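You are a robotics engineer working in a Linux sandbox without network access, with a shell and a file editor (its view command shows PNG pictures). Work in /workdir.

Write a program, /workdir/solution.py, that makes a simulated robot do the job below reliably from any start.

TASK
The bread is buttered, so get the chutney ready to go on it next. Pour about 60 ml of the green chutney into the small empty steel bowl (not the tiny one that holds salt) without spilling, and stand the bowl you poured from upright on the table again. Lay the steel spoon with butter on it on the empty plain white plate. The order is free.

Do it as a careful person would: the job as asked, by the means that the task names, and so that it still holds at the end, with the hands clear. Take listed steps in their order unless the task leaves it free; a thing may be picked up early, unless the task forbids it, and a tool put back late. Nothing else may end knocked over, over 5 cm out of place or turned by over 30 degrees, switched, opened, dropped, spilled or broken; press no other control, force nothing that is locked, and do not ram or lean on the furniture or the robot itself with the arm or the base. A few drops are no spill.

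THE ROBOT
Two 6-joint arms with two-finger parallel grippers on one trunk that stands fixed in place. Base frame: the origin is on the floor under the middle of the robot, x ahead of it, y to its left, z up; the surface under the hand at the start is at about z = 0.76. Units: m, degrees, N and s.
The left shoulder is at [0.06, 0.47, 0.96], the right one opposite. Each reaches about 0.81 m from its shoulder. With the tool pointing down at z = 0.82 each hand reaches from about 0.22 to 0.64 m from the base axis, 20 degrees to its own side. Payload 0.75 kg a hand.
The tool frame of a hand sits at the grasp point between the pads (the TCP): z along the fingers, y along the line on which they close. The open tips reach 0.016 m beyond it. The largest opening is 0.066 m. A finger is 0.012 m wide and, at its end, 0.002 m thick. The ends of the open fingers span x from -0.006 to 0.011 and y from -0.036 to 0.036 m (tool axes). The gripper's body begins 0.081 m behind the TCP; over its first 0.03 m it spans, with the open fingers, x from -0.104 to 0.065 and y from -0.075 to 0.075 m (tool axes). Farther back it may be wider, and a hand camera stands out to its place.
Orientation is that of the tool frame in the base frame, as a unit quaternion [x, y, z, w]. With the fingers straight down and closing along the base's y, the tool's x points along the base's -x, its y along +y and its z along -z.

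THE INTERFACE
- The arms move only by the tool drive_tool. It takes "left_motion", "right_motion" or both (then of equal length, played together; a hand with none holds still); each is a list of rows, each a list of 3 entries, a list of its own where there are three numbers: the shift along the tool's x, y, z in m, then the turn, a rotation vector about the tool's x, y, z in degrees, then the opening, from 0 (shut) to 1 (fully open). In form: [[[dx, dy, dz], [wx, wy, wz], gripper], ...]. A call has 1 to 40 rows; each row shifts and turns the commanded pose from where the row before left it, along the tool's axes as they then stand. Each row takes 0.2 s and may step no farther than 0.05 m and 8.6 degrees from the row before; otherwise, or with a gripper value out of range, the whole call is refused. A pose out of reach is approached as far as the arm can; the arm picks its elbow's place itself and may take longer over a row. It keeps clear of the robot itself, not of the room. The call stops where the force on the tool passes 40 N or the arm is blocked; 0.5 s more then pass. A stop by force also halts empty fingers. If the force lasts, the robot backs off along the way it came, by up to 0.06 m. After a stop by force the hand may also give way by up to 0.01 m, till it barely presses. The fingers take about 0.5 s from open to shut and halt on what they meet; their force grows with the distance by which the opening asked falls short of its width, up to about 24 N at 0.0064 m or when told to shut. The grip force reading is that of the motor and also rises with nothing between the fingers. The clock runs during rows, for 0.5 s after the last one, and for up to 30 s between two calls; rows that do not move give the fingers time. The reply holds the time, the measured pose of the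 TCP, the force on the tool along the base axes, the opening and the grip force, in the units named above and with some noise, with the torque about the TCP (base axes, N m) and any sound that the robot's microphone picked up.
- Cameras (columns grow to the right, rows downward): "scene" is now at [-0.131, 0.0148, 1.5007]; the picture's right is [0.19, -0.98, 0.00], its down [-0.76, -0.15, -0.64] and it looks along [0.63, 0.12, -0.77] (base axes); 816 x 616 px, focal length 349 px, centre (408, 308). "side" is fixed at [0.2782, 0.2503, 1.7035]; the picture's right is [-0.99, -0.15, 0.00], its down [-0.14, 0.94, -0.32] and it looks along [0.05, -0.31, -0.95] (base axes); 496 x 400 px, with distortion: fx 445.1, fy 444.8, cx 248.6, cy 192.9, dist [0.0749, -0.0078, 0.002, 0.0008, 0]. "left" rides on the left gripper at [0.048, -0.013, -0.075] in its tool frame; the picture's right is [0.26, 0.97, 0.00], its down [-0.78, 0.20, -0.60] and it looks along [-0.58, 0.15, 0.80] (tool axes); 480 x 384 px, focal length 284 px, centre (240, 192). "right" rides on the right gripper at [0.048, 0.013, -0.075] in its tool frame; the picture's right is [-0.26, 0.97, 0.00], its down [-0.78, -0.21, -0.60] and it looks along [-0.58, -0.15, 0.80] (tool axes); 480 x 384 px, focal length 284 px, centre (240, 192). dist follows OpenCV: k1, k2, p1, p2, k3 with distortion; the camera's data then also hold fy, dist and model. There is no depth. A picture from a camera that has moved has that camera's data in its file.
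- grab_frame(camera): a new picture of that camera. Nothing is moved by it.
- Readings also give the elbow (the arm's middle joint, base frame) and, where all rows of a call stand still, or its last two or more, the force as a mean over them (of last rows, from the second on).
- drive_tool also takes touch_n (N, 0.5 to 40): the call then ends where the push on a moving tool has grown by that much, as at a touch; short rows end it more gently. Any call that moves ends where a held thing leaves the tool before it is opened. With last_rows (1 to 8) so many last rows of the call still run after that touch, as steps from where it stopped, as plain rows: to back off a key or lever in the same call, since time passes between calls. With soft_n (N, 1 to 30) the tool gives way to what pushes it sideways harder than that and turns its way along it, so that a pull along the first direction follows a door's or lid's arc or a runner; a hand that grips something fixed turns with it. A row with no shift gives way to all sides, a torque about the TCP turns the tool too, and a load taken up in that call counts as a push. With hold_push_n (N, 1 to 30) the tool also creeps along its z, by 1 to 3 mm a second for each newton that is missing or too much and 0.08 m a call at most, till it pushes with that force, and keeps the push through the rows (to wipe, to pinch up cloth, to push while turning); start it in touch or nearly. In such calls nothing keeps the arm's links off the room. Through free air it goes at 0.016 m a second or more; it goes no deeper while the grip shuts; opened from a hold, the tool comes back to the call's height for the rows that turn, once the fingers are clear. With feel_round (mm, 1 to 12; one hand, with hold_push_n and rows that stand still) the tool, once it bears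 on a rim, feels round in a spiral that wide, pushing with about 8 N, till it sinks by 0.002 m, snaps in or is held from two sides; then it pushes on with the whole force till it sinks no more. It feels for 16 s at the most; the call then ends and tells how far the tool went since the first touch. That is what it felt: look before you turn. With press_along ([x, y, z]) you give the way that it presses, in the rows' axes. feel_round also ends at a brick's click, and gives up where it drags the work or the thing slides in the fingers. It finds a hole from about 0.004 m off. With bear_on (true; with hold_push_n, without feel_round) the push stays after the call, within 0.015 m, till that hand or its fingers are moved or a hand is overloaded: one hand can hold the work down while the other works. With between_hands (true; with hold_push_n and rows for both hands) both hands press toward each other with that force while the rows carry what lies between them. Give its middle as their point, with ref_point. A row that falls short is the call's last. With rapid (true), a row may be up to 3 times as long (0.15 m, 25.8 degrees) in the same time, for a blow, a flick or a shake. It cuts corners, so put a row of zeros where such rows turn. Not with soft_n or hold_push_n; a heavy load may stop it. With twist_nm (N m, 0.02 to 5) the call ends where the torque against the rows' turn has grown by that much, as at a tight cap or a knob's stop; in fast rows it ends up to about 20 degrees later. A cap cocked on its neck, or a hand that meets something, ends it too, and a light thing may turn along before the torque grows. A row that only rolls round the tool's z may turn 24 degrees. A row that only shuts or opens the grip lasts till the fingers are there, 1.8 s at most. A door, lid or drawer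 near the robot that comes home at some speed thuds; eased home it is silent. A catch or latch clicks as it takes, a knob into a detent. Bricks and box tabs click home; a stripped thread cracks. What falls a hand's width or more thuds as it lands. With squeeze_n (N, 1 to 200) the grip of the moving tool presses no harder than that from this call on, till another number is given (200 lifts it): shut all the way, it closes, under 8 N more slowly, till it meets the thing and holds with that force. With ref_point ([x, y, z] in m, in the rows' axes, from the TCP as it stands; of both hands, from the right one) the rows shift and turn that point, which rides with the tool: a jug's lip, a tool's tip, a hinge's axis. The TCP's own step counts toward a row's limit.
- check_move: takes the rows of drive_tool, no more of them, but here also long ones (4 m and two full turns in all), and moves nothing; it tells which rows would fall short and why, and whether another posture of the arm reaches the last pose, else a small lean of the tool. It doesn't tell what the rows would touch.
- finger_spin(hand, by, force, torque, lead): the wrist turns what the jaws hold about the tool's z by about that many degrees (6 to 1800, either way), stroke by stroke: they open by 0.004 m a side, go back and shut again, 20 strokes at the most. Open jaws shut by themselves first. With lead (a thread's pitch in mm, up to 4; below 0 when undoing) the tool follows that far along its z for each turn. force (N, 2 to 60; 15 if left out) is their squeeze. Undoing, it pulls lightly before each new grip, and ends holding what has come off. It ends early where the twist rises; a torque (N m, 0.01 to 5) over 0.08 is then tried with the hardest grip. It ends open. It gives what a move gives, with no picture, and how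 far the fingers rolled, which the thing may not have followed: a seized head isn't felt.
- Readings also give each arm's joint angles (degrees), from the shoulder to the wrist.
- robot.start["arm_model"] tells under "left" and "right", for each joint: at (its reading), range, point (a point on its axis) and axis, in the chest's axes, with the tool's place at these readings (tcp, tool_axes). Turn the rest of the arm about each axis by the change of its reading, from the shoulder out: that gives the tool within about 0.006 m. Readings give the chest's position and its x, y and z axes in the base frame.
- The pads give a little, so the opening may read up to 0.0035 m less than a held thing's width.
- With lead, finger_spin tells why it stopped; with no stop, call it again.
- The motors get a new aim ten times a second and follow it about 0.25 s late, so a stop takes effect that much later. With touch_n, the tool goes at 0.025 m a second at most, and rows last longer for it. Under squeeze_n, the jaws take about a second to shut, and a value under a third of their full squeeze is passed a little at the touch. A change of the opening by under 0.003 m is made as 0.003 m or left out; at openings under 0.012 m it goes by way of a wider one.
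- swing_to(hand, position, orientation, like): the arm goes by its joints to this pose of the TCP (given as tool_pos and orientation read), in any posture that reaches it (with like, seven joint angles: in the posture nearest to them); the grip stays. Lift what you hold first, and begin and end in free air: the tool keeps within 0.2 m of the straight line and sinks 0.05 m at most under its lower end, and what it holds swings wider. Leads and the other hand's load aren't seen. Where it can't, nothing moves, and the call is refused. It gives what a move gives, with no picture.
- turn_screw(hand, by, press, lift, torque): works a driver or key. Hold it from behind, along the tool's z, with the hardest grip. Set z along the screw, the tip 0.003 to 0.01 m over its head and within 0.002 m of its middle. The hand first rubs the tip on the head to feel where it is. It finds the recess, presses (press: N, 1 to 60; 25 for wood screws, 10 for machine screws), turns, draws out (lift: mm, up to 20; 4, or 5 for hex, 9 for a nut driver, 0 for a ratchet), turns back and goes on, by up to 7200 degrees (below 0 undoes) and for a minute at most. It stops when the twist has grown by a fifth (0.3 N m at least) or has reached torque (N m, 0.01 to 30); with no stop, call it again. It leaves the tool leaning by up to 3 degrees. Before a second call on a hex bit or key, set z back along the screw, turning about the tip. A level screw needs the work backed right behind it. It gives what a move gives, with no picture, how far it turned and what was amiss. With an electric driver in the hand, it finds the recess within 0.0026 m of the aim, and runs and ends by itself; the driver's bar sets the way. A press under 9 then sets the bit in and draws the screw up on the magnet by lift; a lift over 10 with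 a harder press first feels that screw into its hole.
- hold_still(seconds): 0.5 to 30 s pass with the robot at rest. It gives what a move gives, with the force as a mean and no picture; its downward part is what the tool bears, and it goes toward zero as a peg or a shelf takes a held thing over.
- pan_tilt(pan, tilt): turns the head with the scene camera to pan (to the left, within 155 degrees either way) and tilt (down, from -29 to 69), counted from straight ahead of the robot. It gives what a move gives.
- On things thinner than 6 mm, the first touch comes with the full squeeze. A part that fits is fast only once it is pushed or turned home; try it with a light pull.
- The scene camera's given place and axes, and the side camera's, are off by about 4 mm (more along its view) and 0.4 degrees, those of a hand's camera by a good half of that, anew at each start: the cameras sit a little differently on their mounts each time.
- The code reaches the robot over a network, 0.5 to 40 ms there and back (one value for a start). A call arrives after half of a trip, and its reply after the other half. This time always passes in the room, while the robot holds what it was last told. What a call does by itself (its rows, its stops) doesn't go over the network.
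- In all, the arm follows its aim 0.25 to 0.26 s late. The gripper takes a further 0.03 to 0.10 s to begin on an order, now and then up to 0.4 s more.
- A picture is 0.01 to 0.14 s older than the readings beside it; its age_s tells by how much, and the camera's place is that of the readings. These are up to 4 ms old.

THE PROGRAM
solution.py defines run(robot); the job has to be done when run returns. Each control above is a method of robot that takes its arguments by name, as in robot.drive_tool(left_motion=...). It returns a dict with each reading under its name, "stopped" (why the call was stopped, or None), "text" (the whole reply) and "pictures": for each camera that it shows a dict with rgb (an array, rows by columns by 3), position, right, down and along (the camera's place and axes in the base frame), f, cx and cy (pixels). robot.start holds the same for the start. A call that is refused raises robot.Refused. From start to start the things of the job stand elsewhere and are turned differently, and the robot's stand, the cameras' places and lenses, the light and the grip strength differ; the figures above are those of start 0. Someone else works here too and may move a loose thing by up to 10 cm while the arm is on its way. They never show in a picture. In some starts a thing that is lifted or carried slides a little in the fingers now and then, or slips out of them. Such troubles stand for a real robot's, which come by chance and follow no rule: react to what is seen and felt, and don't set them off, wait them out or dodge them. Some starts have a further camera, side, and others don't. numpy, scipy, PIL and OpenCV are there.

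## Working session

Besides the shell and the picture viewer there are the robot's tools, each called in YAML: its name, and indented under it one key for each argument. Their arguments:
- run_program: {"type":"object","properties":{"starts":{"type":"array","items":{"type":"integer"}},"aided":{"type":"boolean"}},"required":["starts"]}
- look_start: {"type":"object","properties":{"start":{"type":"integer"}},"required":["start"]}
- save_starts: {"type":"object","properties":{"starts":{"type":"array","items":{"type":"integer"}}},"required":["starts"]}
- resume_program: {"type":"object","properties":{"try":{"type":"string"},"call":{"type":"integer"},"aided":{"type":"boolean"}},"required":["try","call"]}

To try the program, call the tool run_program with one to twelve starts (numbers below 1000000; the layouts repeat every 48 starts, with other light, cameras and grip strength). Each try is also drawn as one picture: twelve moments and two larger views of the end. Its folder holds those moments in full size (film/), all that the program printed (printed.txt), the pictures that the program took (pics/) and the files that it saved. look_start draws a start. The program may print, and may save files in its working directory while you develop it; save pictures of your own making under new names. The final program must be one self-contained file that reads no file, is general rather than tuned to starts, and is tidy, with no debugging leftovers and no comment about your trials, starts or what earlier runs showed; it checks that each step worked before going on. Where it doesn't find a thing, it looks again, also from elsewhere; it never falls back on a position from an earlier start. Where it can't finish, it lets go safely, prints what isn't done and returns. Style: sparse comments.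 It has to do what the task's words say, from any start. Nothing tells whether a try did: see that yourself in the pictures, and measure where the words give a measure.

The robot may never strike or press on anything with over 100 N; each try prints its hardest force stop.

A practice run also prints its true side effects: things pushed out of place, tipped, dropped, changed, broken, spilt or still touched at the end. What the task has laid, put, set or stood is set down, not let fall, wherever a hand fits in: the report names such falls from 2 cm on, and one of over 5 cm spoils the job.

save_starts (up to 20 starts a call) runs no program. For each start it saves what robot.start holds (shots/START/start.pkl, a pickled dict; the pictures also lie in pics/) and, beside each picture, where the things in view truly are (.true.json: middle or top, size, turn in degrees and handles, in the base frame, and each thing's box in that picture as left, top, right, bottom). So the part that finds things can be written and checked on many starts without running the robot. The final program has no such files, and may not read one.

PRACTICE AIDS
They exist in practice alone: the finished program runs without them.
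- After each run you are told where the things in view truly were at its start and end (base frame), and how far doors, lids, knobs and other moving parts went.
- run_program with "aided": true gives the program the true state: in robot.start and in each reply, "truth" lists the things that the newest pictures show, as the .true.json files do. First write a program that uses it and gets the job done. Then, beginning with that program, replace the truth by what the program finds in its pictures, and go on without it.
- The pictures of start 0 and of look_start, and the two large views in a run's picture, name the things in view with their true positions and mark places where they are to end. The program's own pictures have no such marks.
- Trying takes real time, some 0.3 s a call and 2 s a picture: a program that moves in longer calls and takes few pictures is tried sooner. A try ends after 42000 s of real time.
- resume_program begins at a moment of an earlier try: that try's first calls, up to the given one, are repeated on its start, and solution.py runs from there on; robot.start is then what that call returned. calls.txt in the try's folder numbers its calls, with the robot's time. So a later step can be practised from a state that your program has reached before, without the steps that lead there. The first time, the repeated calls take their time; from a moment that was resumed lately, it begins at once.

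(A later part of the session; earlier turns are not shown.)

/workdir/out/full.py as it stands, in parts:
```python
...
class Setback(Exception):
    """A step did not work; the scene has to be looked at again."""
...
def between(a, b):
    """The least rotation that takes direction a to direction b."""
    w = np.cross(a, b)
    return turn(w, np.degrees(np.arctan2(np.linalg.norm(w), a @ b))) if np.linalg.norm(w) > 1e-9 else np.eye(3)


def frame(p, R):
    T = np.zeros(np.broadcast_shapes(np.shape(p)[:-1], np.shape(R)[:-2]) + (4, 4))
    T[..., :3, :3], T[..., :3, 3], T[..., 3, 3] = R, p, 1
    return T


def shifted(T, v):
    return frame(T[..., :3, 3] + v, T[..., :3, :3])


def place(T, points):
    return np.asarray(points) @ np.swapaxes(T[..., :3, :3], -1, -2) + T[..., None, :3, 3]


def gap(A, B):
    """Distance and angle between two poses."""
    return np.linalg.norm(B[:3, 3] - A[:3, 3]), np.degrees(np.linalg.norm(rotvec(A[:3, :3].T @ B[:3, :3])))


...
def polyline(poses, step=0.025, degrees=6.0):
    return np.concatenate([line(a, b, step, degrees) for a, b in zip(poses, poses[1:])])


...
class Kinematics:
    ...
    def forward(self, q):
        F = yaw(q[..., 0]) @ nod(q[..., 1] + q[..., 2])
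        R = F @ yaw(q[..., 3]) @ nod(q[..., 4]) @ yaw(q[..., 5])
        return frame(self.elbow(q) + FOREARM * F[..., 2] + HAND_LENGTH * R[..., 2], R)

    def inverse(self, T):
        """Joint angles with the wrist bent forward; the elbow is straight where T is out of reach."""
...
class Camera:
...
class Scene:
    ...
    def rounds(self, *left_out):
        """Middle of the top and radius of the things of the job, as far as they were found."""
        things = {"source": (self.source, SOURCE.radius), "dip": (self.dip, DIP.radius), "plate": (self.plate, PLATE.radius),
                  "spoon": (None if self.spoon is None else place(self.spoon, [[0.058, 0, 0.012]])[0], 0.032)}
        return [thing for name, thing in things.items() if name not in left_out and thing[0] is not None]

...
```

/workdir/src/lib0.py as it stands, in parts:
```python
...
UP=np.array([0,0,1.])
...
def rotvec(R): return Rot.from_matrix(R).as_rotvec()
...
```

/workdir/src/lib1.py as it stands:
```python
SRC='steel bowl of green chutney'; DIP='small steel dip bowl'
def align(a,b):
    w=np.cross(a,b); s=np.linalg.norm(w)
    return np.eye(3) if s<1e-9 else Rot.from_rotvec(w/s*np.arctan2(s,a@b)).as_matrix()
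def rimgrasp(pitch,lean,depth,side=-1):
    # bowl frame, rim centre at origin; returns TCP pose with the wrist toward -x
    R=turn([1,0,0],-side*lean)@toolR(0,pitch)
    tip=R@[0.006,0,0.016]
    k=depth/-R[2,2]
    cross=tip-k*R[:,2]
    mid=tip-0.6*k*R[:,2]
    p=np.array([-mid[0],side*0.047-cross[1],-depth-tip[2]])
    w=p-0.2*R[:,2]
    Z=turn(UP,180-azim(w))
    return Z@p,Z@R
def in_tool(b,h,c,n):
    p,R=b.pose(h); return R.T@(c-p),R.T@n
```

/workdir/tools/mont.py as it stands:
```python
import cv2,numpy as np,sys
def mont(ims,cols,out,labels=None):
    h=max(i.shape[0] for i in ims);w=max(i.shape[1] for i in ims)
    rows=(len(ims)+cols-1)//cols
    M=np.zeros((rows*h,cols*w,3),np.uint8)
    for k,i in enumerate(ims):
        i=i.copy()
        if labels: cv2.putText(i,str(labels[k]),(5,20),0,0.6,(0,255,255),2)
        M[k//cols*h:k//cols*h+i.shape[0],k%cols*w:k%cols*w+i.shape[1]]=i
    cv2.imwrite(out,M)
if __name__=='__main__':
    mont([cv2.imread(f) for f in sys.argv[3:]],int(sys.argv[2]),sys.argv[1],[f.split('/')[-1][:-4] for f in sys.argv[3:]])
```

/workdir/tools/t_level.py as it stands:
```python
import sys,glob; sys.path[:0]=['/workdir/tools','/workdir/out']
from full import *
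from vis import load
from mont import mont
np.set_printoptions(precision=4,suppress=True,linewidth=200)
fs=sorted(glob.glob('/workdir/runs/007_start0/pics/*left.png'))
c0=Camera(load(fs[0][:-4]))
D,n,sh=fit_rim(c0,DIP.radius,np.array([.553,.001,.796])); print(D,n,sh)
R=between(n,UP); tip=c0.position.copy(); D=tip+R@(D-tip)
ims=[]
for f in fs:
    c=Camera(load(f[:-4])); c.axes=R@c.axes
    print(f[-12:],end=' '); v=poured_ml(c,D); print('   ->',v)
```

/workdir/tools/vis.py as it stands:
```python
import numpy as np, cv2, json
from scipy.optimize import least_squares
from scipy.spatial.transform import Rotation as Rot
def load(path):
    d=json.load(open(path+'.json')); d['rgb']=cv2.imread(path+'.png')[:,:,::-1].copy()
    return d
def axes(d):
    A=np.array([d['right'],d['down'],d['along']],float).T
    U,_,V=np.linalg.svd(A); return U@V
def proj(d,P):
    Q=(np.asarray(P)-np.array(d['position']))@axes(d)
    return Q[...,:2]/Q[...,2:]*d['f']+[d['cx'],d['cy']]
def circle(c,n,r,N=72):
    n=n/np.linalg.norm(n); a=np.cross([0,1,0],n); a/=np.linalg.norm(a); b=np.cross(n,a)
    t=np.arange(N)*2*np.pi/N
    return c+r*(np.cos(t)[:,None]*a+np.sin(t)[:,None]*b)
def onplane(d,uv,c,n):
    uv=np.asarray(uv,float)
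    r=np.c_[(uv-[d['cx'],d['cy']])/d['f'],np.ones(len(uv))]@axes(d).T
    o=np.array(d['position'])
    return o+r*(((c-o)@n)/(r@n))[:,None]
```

```bash
cd /workdir && ls runs/013_start1/pics/*.png runs/013_start4/pics/*.png && python - <<'E'
import cv2,glob,sys,json,numpy as np
sys.path.insert(0,'tools')
from mont import mont
ims=[];names=[]
for s in (1,4):
    for f in sorted(glob.glob(f'runs/013_start{s}/pics/*.png')):
        if '000_' in f: continue
        im=cv2.imread(f)
        if 'scene' in f: im=cv2.resize(im[200:430,200:488],(480,384),interpolation=cv2.INTER_CUBIC)
        ims.append(cv2.resize(im,(360,288),interpolation=cv2.INTER_AREA)); names.append(f'{s} '+f.split('/')[-1])
mont(ims,5,'out/a.png',names)
np.set_printoptions(precision=2,suppress=True,linewidth=200)
for s in (1,4,7):
    d=json.load(open(f'runs/014_start{s}/lag.json'))
    for h in ('right','left'):
        print(s,h,'forth',[np.round(r[3],1).tolist() for r in d if r[0]==h and r[2]==3])
        print(s,h,'back ',[np.round(r[3],1).tolist() for r in d if r[0]==h and r[2]==-3])
E
```

```text
runs/013_start1/pics/000_left.png
runs/013_start1/pics/000_right.png
runs/013_start1/pics/000_scene.png
runs/013_start1/pics/000_side.png
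runs/013_start1/pics/005_scene.png
runs/013_start1/pics/008_right.png
runs/013_start1/pics/012_right.png
runs/013_start1/pics/019_right.png
runs/013_start1/pics/022_right.png
runs/013_start1/pics/025_right.png
runs/013_start1/pics/026_scene.png
runs/013_start1/pics/030_right.png
runs/013_start4/pics/000_left.png
runs/013_start4/pics/000_right.png
runs/013_start4/pics/000_scene.png
runs/013_start4/pics/000_side.png
runs/013_start4/pics/005_scene.png
runs/013_start4/pics/008_left.png
runs/013_start4/pics/011_left.png
runs/013_start4/pics/017_left.png
runs/013_start4/pics/024_left.png
runs/013_start4/pics/027_left.png
runs/013_start4/pics/028_scene.png
runs/013_start4/pics/032_left.png
runs/013_start4/pics/036_left.png
runs/013_start4/pics/038_scene.png
1 right forth [[0.2, 0.9, 0.1, -0.2, 0.3, 0.2], [0.2, 0.6, 0.3, 0.2, 0.0, 0.1], [0.1, 0.0, 1.2, -0.7, -0.0, 0.9], [0.2, 0.5, 0.5, 0.0, -0.1, 0.1]]
1 right back  [[0.2, -1.3, -0.5, -1.0, -0.5, 0.3], [-0.0, -1.9, -0.2, -0.0, -0.6, -0.1], [-0.1, -2.7, 0.7, -1.3, -0.4, 1.2], [-0.2, -2.9, 0.6, 0.8, -1.1, -1.2]]
1 left forth [[-0.2, 0.6, 0.3, 1.2, 0.3, -0.7], [0.0, 0.3, 0.5, 0.3, -0.3, 0.0], [0.1, 0.6, 0.4, 0.8, 0.7, 0.1], [0.1, 0.6, -0.0, 0.7, 0.2, 0.0]]
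1 left back  [[-0.5, -1.2, -0.5, 0.8, -0.7, -0.6], [-0.2, -1.9, 0.0, -0.3, -1.2, 0.1], [-0.2, -2.3, -0.2, 0.5, -0.3, -0.7], [-0.2, -2.6, 0.2, 0.3, -1.3, -0.6]]
4 right forth [[0.5, 0.9, 0.1, -0.7, 0.4, 0.9], [0.3, 0.9, 0.1, 0.3, -0.0, 0.4], [0.1, 0.3, 0.7, -0.5, 0.2, 0.6], [0.1, 0.5, 0.0, 0.4, -0.0, -0.2]]
4 right back  [[0.2, -1.4, -0.6, -1.3, -0.3, 0.4], [-0.0, -2.0, -0.4, -0.3, -0.7, 0.1], [-0.1, -3.0, 0.7, -1.2, -0.2, 1.1], [-0.0, -2.9, 0.6, -1.0, -1.4, 0.5]]
4 left forth [[-0.1, 0.9, -0.2, 1.1, 0.5, -0.5], [0.2, 0.7, 0.2, 0.3, 0.1, 0.1], [0.3, 0.2, 0.8, 0.8, 0.1, 0.0], [0.1, 0.8, 0.0, 0.7, -0.2, -0.3]]
4 left back  [[-0.4, -1.2, -0.4, 0.9, -0.5, -0.7], [-0.3, -1.6, -0.3, -0.2, -0.9, -0.3], [-0.3, -2.2, -0.1, 0.5, -0.0, -0.7], [-0.2, -1.6, -1.5, -0.3, 0.0, -0.1]]
7 right forth [[0.2, 0.6, 0.6, -0.3, -0.1, 0.5], [0.1, 0.8, 0.2, 0.7, 0.2, -0.1], [0.1, 0.4, 0.5, 0.1, 0.1, 0.4], [0.1, 0.4, 0.6, 0.6, -0.2, -0.2]]
7 right back  [[-0.1, -1.3, -0.4, -0.7, -0.5, -0.1], [-0.3, -2.4, 0.2, 0.5, -0.7, -0.5], [-0.1, -2.6, -0.2, -0.6, -0.2, 0.4], [-0.0, -3.1, 0.8, -0.5, -1.5, 0.5]]
7 left forth [[-0.1, 1.1, -0.1, 1.3, 0.5, -0.4], [0.1, 1.0, 0.1, 0.7, 0.2, -0.0], [0.0, 0.8, 0.9, 1.2, 0.5, -0.5], [0.1, 0.9, 0.4, 0.6, -0.1, -0.2]]
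7 left back  [[-0.5, -1.1, -0.8, 1.0, -0.1, -0.6], [-0.1, -1.3, -1.1, -0.1, -0.2, -0.2], [-0.2, -1.7, -0.9, 0.2, 0.0, -0.1], [-0.0, -1.5, -1.4, -0.4, -0.2, 0.1]]
```

View /workdir/out/a.png

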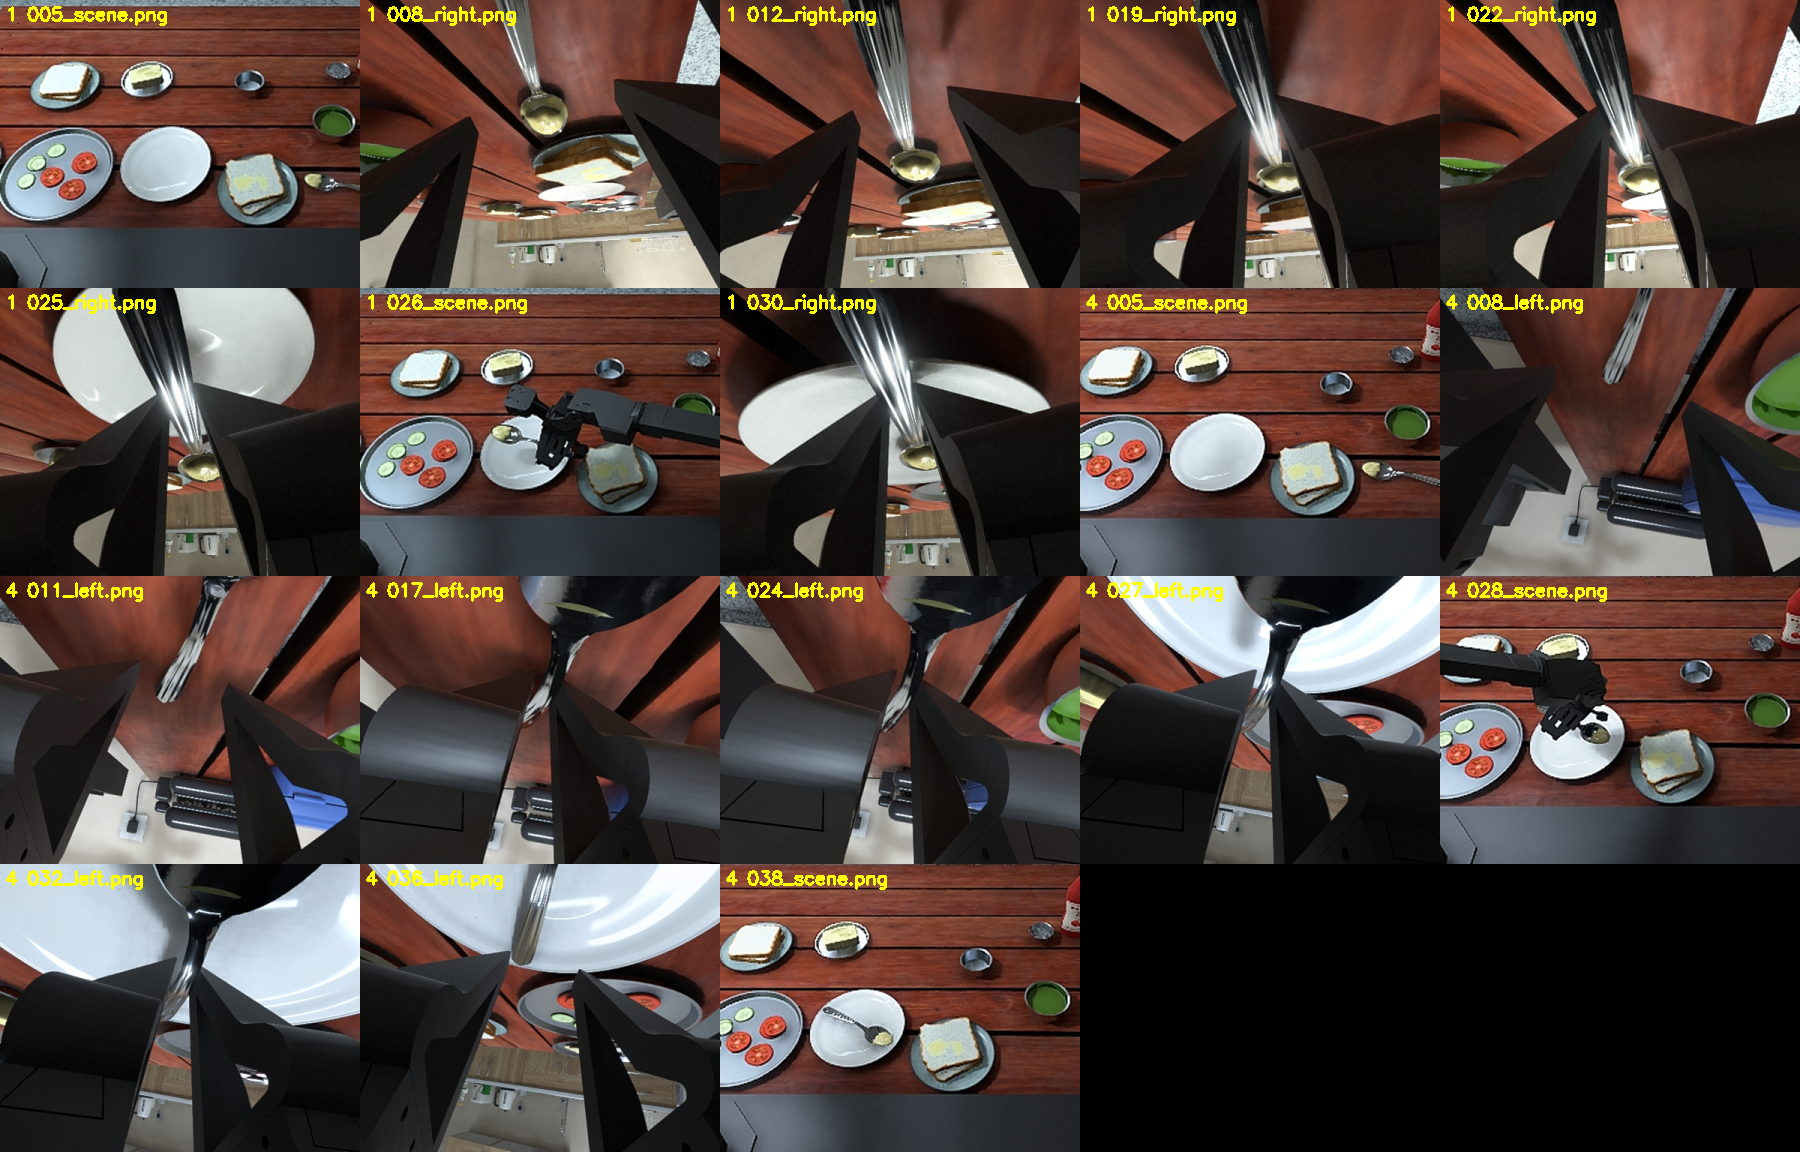

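```bash
cd /workdir
cat > src/p3_arm.py <<'E'
# ---------------------------------------------------------------- driving

PARKED = np.array([0.0, -25, 112, 0, 90, 0])
# The joints stick: by so many degrees the aim has to run ahead of each, turning back and turning forth.
LEADS = np.array([[-0.15, -1.2, -0.4, -0.3, -0.5, -0.2], [0.15, 0.6, 0.3, 0.3, 0.2, 0.2]])
LEAD_SPREAD = np.array([0.4, 0.6, 1.0, 1.0, 0.8, 1.0])


def spacing(balls, others):
    """The least gap between each of some sets of balls and all of the others."""
    (a, ra), (b, rb) = balls, others
    b, rb = b.reshape(-1, 3), np.broadcast_to(rb, b.shape[:-1]).ravel()
    squares = (a ** 2).sum(-1)[..., None] + (b ** 2).sum(-1) - 2 * a @ b.T
    return (np.sqrt(np.maximum(squares, 0)) - ra[:, None] - rb).min((-2, -1))


def snapshot(robot, name):
    reply = robot.grab_frame(camera=name)  #D
    if 'truth' in reply: TRUTH.update({t['name']: t for t in reply['truth']})  #D
    if reply: return Camera(reply["pictures"][name])  #D
    return Camera(robot.grab_frame(camera=name)["pictures"][name])


def burden(q):
    """The shoulder lags more when it lifts an arm that is stretched out."""
    factors = np.ones((2, 6))
    factors[0, 1] += max(q[1], 0) / 55
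    return factors


class Arm(Kinematics):
    """Poses are true ones: skew is the turn from the tool as it is read to the tool as its camera shows it to be."""

    def __init__(self, robot, hand):
        super().__init__(hand, robot.start)
        self.robot, self.hand, self.reading = robot, hand, robot.start
        self.skew, self.opening, self.leads = np.eye(3), 1.0, LEADS.copy()
        self.aim = self.read()

    def read(self):
        return frame(self.reading[self.hand + "_tool_pos"], Rotation.from_quat(self.reading[self.hand + "_orientation"]).as_matrix())

    def pose(self):
        T = self.read()
        return frame(T[:3, 3], self.skew @ T[:3, :3])

    def joints(self, T):
        return self.inverse(frame(T[..., :3, 3], self.skew.T @ T[..., :3, :3]))

    def width(self):
        return self.reading[self.hand + "_grip_width"]

    def look(self):
        camera, tip = snapshot(self.robot, self.hand), self.pose()[:3, 3]
        camera.position, camera.axes = tip + self.skew @ (camera.position - tip), self.skew @ camera.axes
        return camera

    def level_by(self, centre, normal):
        """Takes the skew from the axis of a standing bowl; gives the bowl's corrected place."""
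        R, tip = between(normal, UP), self.pose()[:3, 3]
        self.skew = R @ self.skew
        return tip + R @ (centre - tip)

    def drive(self, aims, **options):
        for first in range(0, len(aims), 40):
            rows = []
            for T in aims[first:first + 40]:
                step, self.aim = np.linalg.inv(self.aim) @ T, T
                rows.append([step[:3, 3].tolist(), np.degrees(rotvec(step[:3, :3])).tolist(), self.opening])
            try:
                self.reading = self.robot.drive_tool(**{self.hand + "_motion": rows}, **options)
            except self.robot.Refused as refusal:
                self.aim = self.read()
                raise Setback(f"a move of the {self.hand} arm was refused: {refusal}")
            far, angle = gap(self.aim, self.read())
            if self.reading["stopped"] or far > 0.08 or angle > 15:
                self.aim = self.read()
                raise Setback(f"the {self.hand} arm was stopped: {self.reading['stopped'] or 'it fell short'}")

    def follow(self, path):
        """Goes through these joint angles, leading each joint by what it lagged when it last turned that way."""
        before = self.inverse(self.read())
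        lead, ways, aims = self.inverse(self.aim) - before, np.full(6, -1), []
        for q in path:
            turning = abs(q - before) > 0.08
            ways = np.where(turning, q > before, ways)
            lead = np.where(turning, (self.leads * burden(q))[ways, range(6)], lead)
            before = np.where(turning, q, before)
            aims.append(self.forward(q + lead))
        self.drive(polyline([self.aim, *aims], 0.048, 8.4))
        q = self.inverse(self.read())
        lags = np.clip((self.inverse(self.aim) - q) / burden(q), LEADS - LEAD_SPREAD, LEADS + LEAD_SPREAD)
        self.leads = np.where(ways == [[0], [1]], lags, self.leads)
        if VERBOSE: print('   t', self.reading['time_s'], self.hand, len(path), 'miss', np.round((self.read() - self.forward(path[-1]))[:3, 3] * 1e3, 1), 'q', np.round(q), 'lead', np.round(self.inverse(self.aim) - q, 1), 'F', round(np.linalg.norm(self.reading[self.hand + '_wrist_force'])), 'w', self.width())  #D

    def trace(self, poses, step=0.012, degrees=3.0):
        self.follow(self.joints(polyline([self.pose(), *poses], step, degrees)))

    def settle(self, T, tolerance=0.003, step=0.012):
        for _ in range(3):
            self.trace([T], step)
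            if gap(self.pose(), T)[0] < tolerance:
                break

    def rise(self, height):
        self.trace([shifted(self.pose(), height * UP)], 0.008)

    def touch_down(self):
        self.drive([self.aim] * 14, hold_push_n=2, press_along=(self.read()[:3, :3].T @ -UP).tolist())
        self.aim = self.forward(self.inverse(self.read()) + [0, self.leads[1, 1] + 0.2, 0, 0, 0, 0])

    def grip(self, opening):
        self.opening = opening
        self.drive([self.aim])

    def wait(self, seconds):
        self.reading = self.robot.hold_still(seconds=seconds)

    def travel(self, T, scene, other):
        """Goes through free air, arching as high as the things on the table and the other arm ask."""
        start, end = self.inverse(self.read()), self.joints(T)

        def sweep(raised, n):
            s = np.linspace(0, 1, n + 1)[1:, None]
            return start + s * (end - start) + raised * np.sin(np.pi * s).clip(0) ** 0.6 * [0, -1, 0, 0, 0.5, 0]

        def room(raised):
            balls = self.balls(self.forward(sweep(raised, 24)[1:-2]), fingers=True)
            free = spacing(balls, other.balls(other.pose(), fingers=True))
            return min(free.min(), scene.room(*balls, scene.rounds()).min() if scene else 1, 0.05)

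        raised = max((0, 8, 16, 24, 32), key=room)
        if room(raised) < 0.03: print('travel', self.hand, np.round([room(r) for r in (0, 8, 16, 24, 32)], 3))  #D
        self.follow(sweep(raised, int(2 + (abs(end - start) * [1.5, 1.5, 1, 1, 1, 0.7]).max() / 4 + raised / 2)))

    def park(self, scene, other, waist=0):
        self.skew, self.opening = np.eye(3), 1.0
        T = self.forward(PARKED + [waist * self.side, 0, 0, 0, 0, 0])
        if gap(self.pose(), T)[0] > 0.03:
            self.travel(T, scene, other)
E
python - <<'E'
import json
d=json.load(open('/workdir/shots/0/pics/000_scene.true.json'))
print(type(d)); 
for t in (d if isinstance(d,list) else d.get('things',d)): print(t)
E
grep -n "def truth" -A6 src/lib0.py src/lib1.py | head -30
```

```text
<class 'dict'>
{'name': 'steel bowl of green chutney', 'centre': [0.489, -0.192, 0.782], 'size': [0.1, 0.098, 0.044], 'yaw': -155.0, 'tilt': 0, 'foot_top_z': [0.76, 0.804], 'box': [511, 297, 550, 332]}
{'name': 'small steel dip bowl', 'centre': [0.553, 0.001, 0.778], 'size': [0.078, 0.077, 0.036], 'yaw': -32.0, 'tilt': 0, 'foot_top_z': [0.76, 0.796], 'box': [445, 276, 472, 300]}
{'name': 'plank table', 'top': [0.47, -0.1, 0.76], 'size': [1.76, 0.5], 'yaw': -90.0}
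{'name': 'steel butter spoon', 'centre': [0.303, -0.231, 0.766], 'size': [0.184, 0.042, 0.022], 'yaw': 77.0, 'tilt': 5, 'foot_top_z': [0.747, 0.786], 'box': [507, 366, 588, 403]}
{'name': 'side plate', 'centre': [0.36, 0.165, 0.77], 'size': [0.2, 0.197, 0.02], 'yaw': -90.0, 'tilt': 0, 'foot_top_z': [0.76, 0.78], 'box': [345, 305, 424, 370]}
{'name': 'butter-smeared bread slice', 'centre': [0.312, -0.033, 0.786], 'corners': [[0.373, -0.07, 0.787], [0.351, 0.027, 0.787], [0.25, 0.003, 0.786], [0.277, -0.096, 0.783]], 'top_z': 0.792, 'box': [437, 342, 489, 388]}
{'name': 'bread slice', 'centre': [0.298, -0.038, 0.773], 'corners': [[0.366, -0.056, 0.769], [0.322, 0.028, 0.775], [0.233, -0.017, 0.775], [0.28, -0.102, 0.776]], 'top_z': 0.779, 'box': [435, 356, 491, 397]}
{'name': 'speckled side plate', 'centre': [0.296, -0.041, 0.769], 'size': [0.176, 0.176, 0.018], 'yaw': -90.0, 'tilt': 0, 'foot_top_z': [0.76, 0.778], 'box': [426, 340, 502, 407]}
{'name': 'tomato slice', 'centre': [0.358, 0.343, 0.774], 'size': [0.044, 0.045, 0.006], 'yaw': -15.0, 'tilt': 0, 'foot_top_z': [0.771, 0.777], 'box': [308, 319, 326, 333]}
{'name': 'tomato slice', 'centre': [0.364, 0.352, 0.767], 'size': [0.057, 0.056, 0.007], 'yaw': -7.0, 'tilt': 0, 'foot_top_z': [0.764, 0.771], 'box': [304, 316, 324, 335]}
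{'name': 'tomato slice', 'centre': [0.295, 0.36, 0.767], 'size': [0.052, 0.055, 0.006], 'yaw': 33.0, 'tilt': 0, 'foot_top_z': [0.764, 0.77], 'box': [291, 338, 314, 356]}
{'name': 'block of soft butter', 'centre': [0.635, 0.261, 0.777], 'corners': [[0.67, 0.23, 0.77], [0.644, 0.305, 0.767], [0.6, 0.29, 0.77], [0.625, 0.215, 0.777]], 'top_z': 0.791, 'box': [361, 249, 390, 268]}
{'name': 'steel plate of salad slices', 'centre': [0.34, 0.405, 0.769], 'size': [0.242, 0.238, 0.018], 'yaw': -90.0, 'tilt': 0, 'foot_top_z': [0.76, 0.778], 'box': [243, 293, 339, 369]}
{'name': 'tomato slice', 'centre': [0.325, 0.413, 0.768], 'size': [0.049, 0.05, 0.008], 'yaw': 171.0, 'tilt': 0, 'foot_top_z': [0.764, 0.772], 'box': [278, 325, 298, 342]}
{'name': 'steel butter dish', 'centre': [0.635, 0.26, 0.767], 'size': [0.136, 0.134, 0.014], 'yaw': -90.0, 'tilt': 0, 'foot_top_z': [0.76, 0.774], 'box': [353, 245, 393, 275]}
{'name': 'cucumber slice', 'centre': [0.399, 0.428, 0.766], 'size': [0.041, 0.04, 0.004], 'yaw': 156.0, 'tilt': 0, 'foot_top_z': [0.764, 0.768], 'box': [285, 305, 301, 317]}
src/lib0.py:69:    def truth(s,r):
src/lib0.py-70-        for t in r.get('truth',[]): s.T[t['name']]=t
src/lib0.py-71-    def follow(s,h,poses,**kw):
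src/lib0.py-72-        for i in range(0,len(poses),40):
src/lib0.py-73-            p,R=s.cmd[h]; rows=[]
src/lib0.py-74-            for q,Q in poses[i:i+40]:
src/lib0.py-75-                rows.append([(R.T@(q-p)).tolist(),np.degrees(rotvec(R.T@Q)).tolist(),s.g[h]]); p,R=q,Q
```

```bash
cd /workdir && ls runs/006_start0/pics | grep png | head -40; python - <<'E'
import cv2,sys
sys.path.insert(0,'tools')
from mont import mont
ims=[];names=[]
for n in ('069','088','108','128'):
    im=cv2.imread(f'runs/007_start0/pics/{n}_left.png')[150:325,130:270]
    ims.append(cv2.resize(im,None,fx=3.2,fy=3.2,interpolation=cv2.INTER_CUBIC)); names.append(n)
mont(ims,4,'out/a.png',names)
E
```

```text
000_left.png
000_right.png
000_scene.png
000_side.png
005_right.png
017_left.png
019_left.png
022_left.png
024_left.png
026_left.png
029_left.png
031_left.png
033_left.png
034_right.png
035_scene.png
037_left.png
039_left.png
042_left.png
044_left.png
046_left.png
049_left.png
051_left.png
053_left.png
054_right.png
055_scene.png
057_left.png
059_left.png
062_left.png
064_left.png
066_left.png
074_left.png
```

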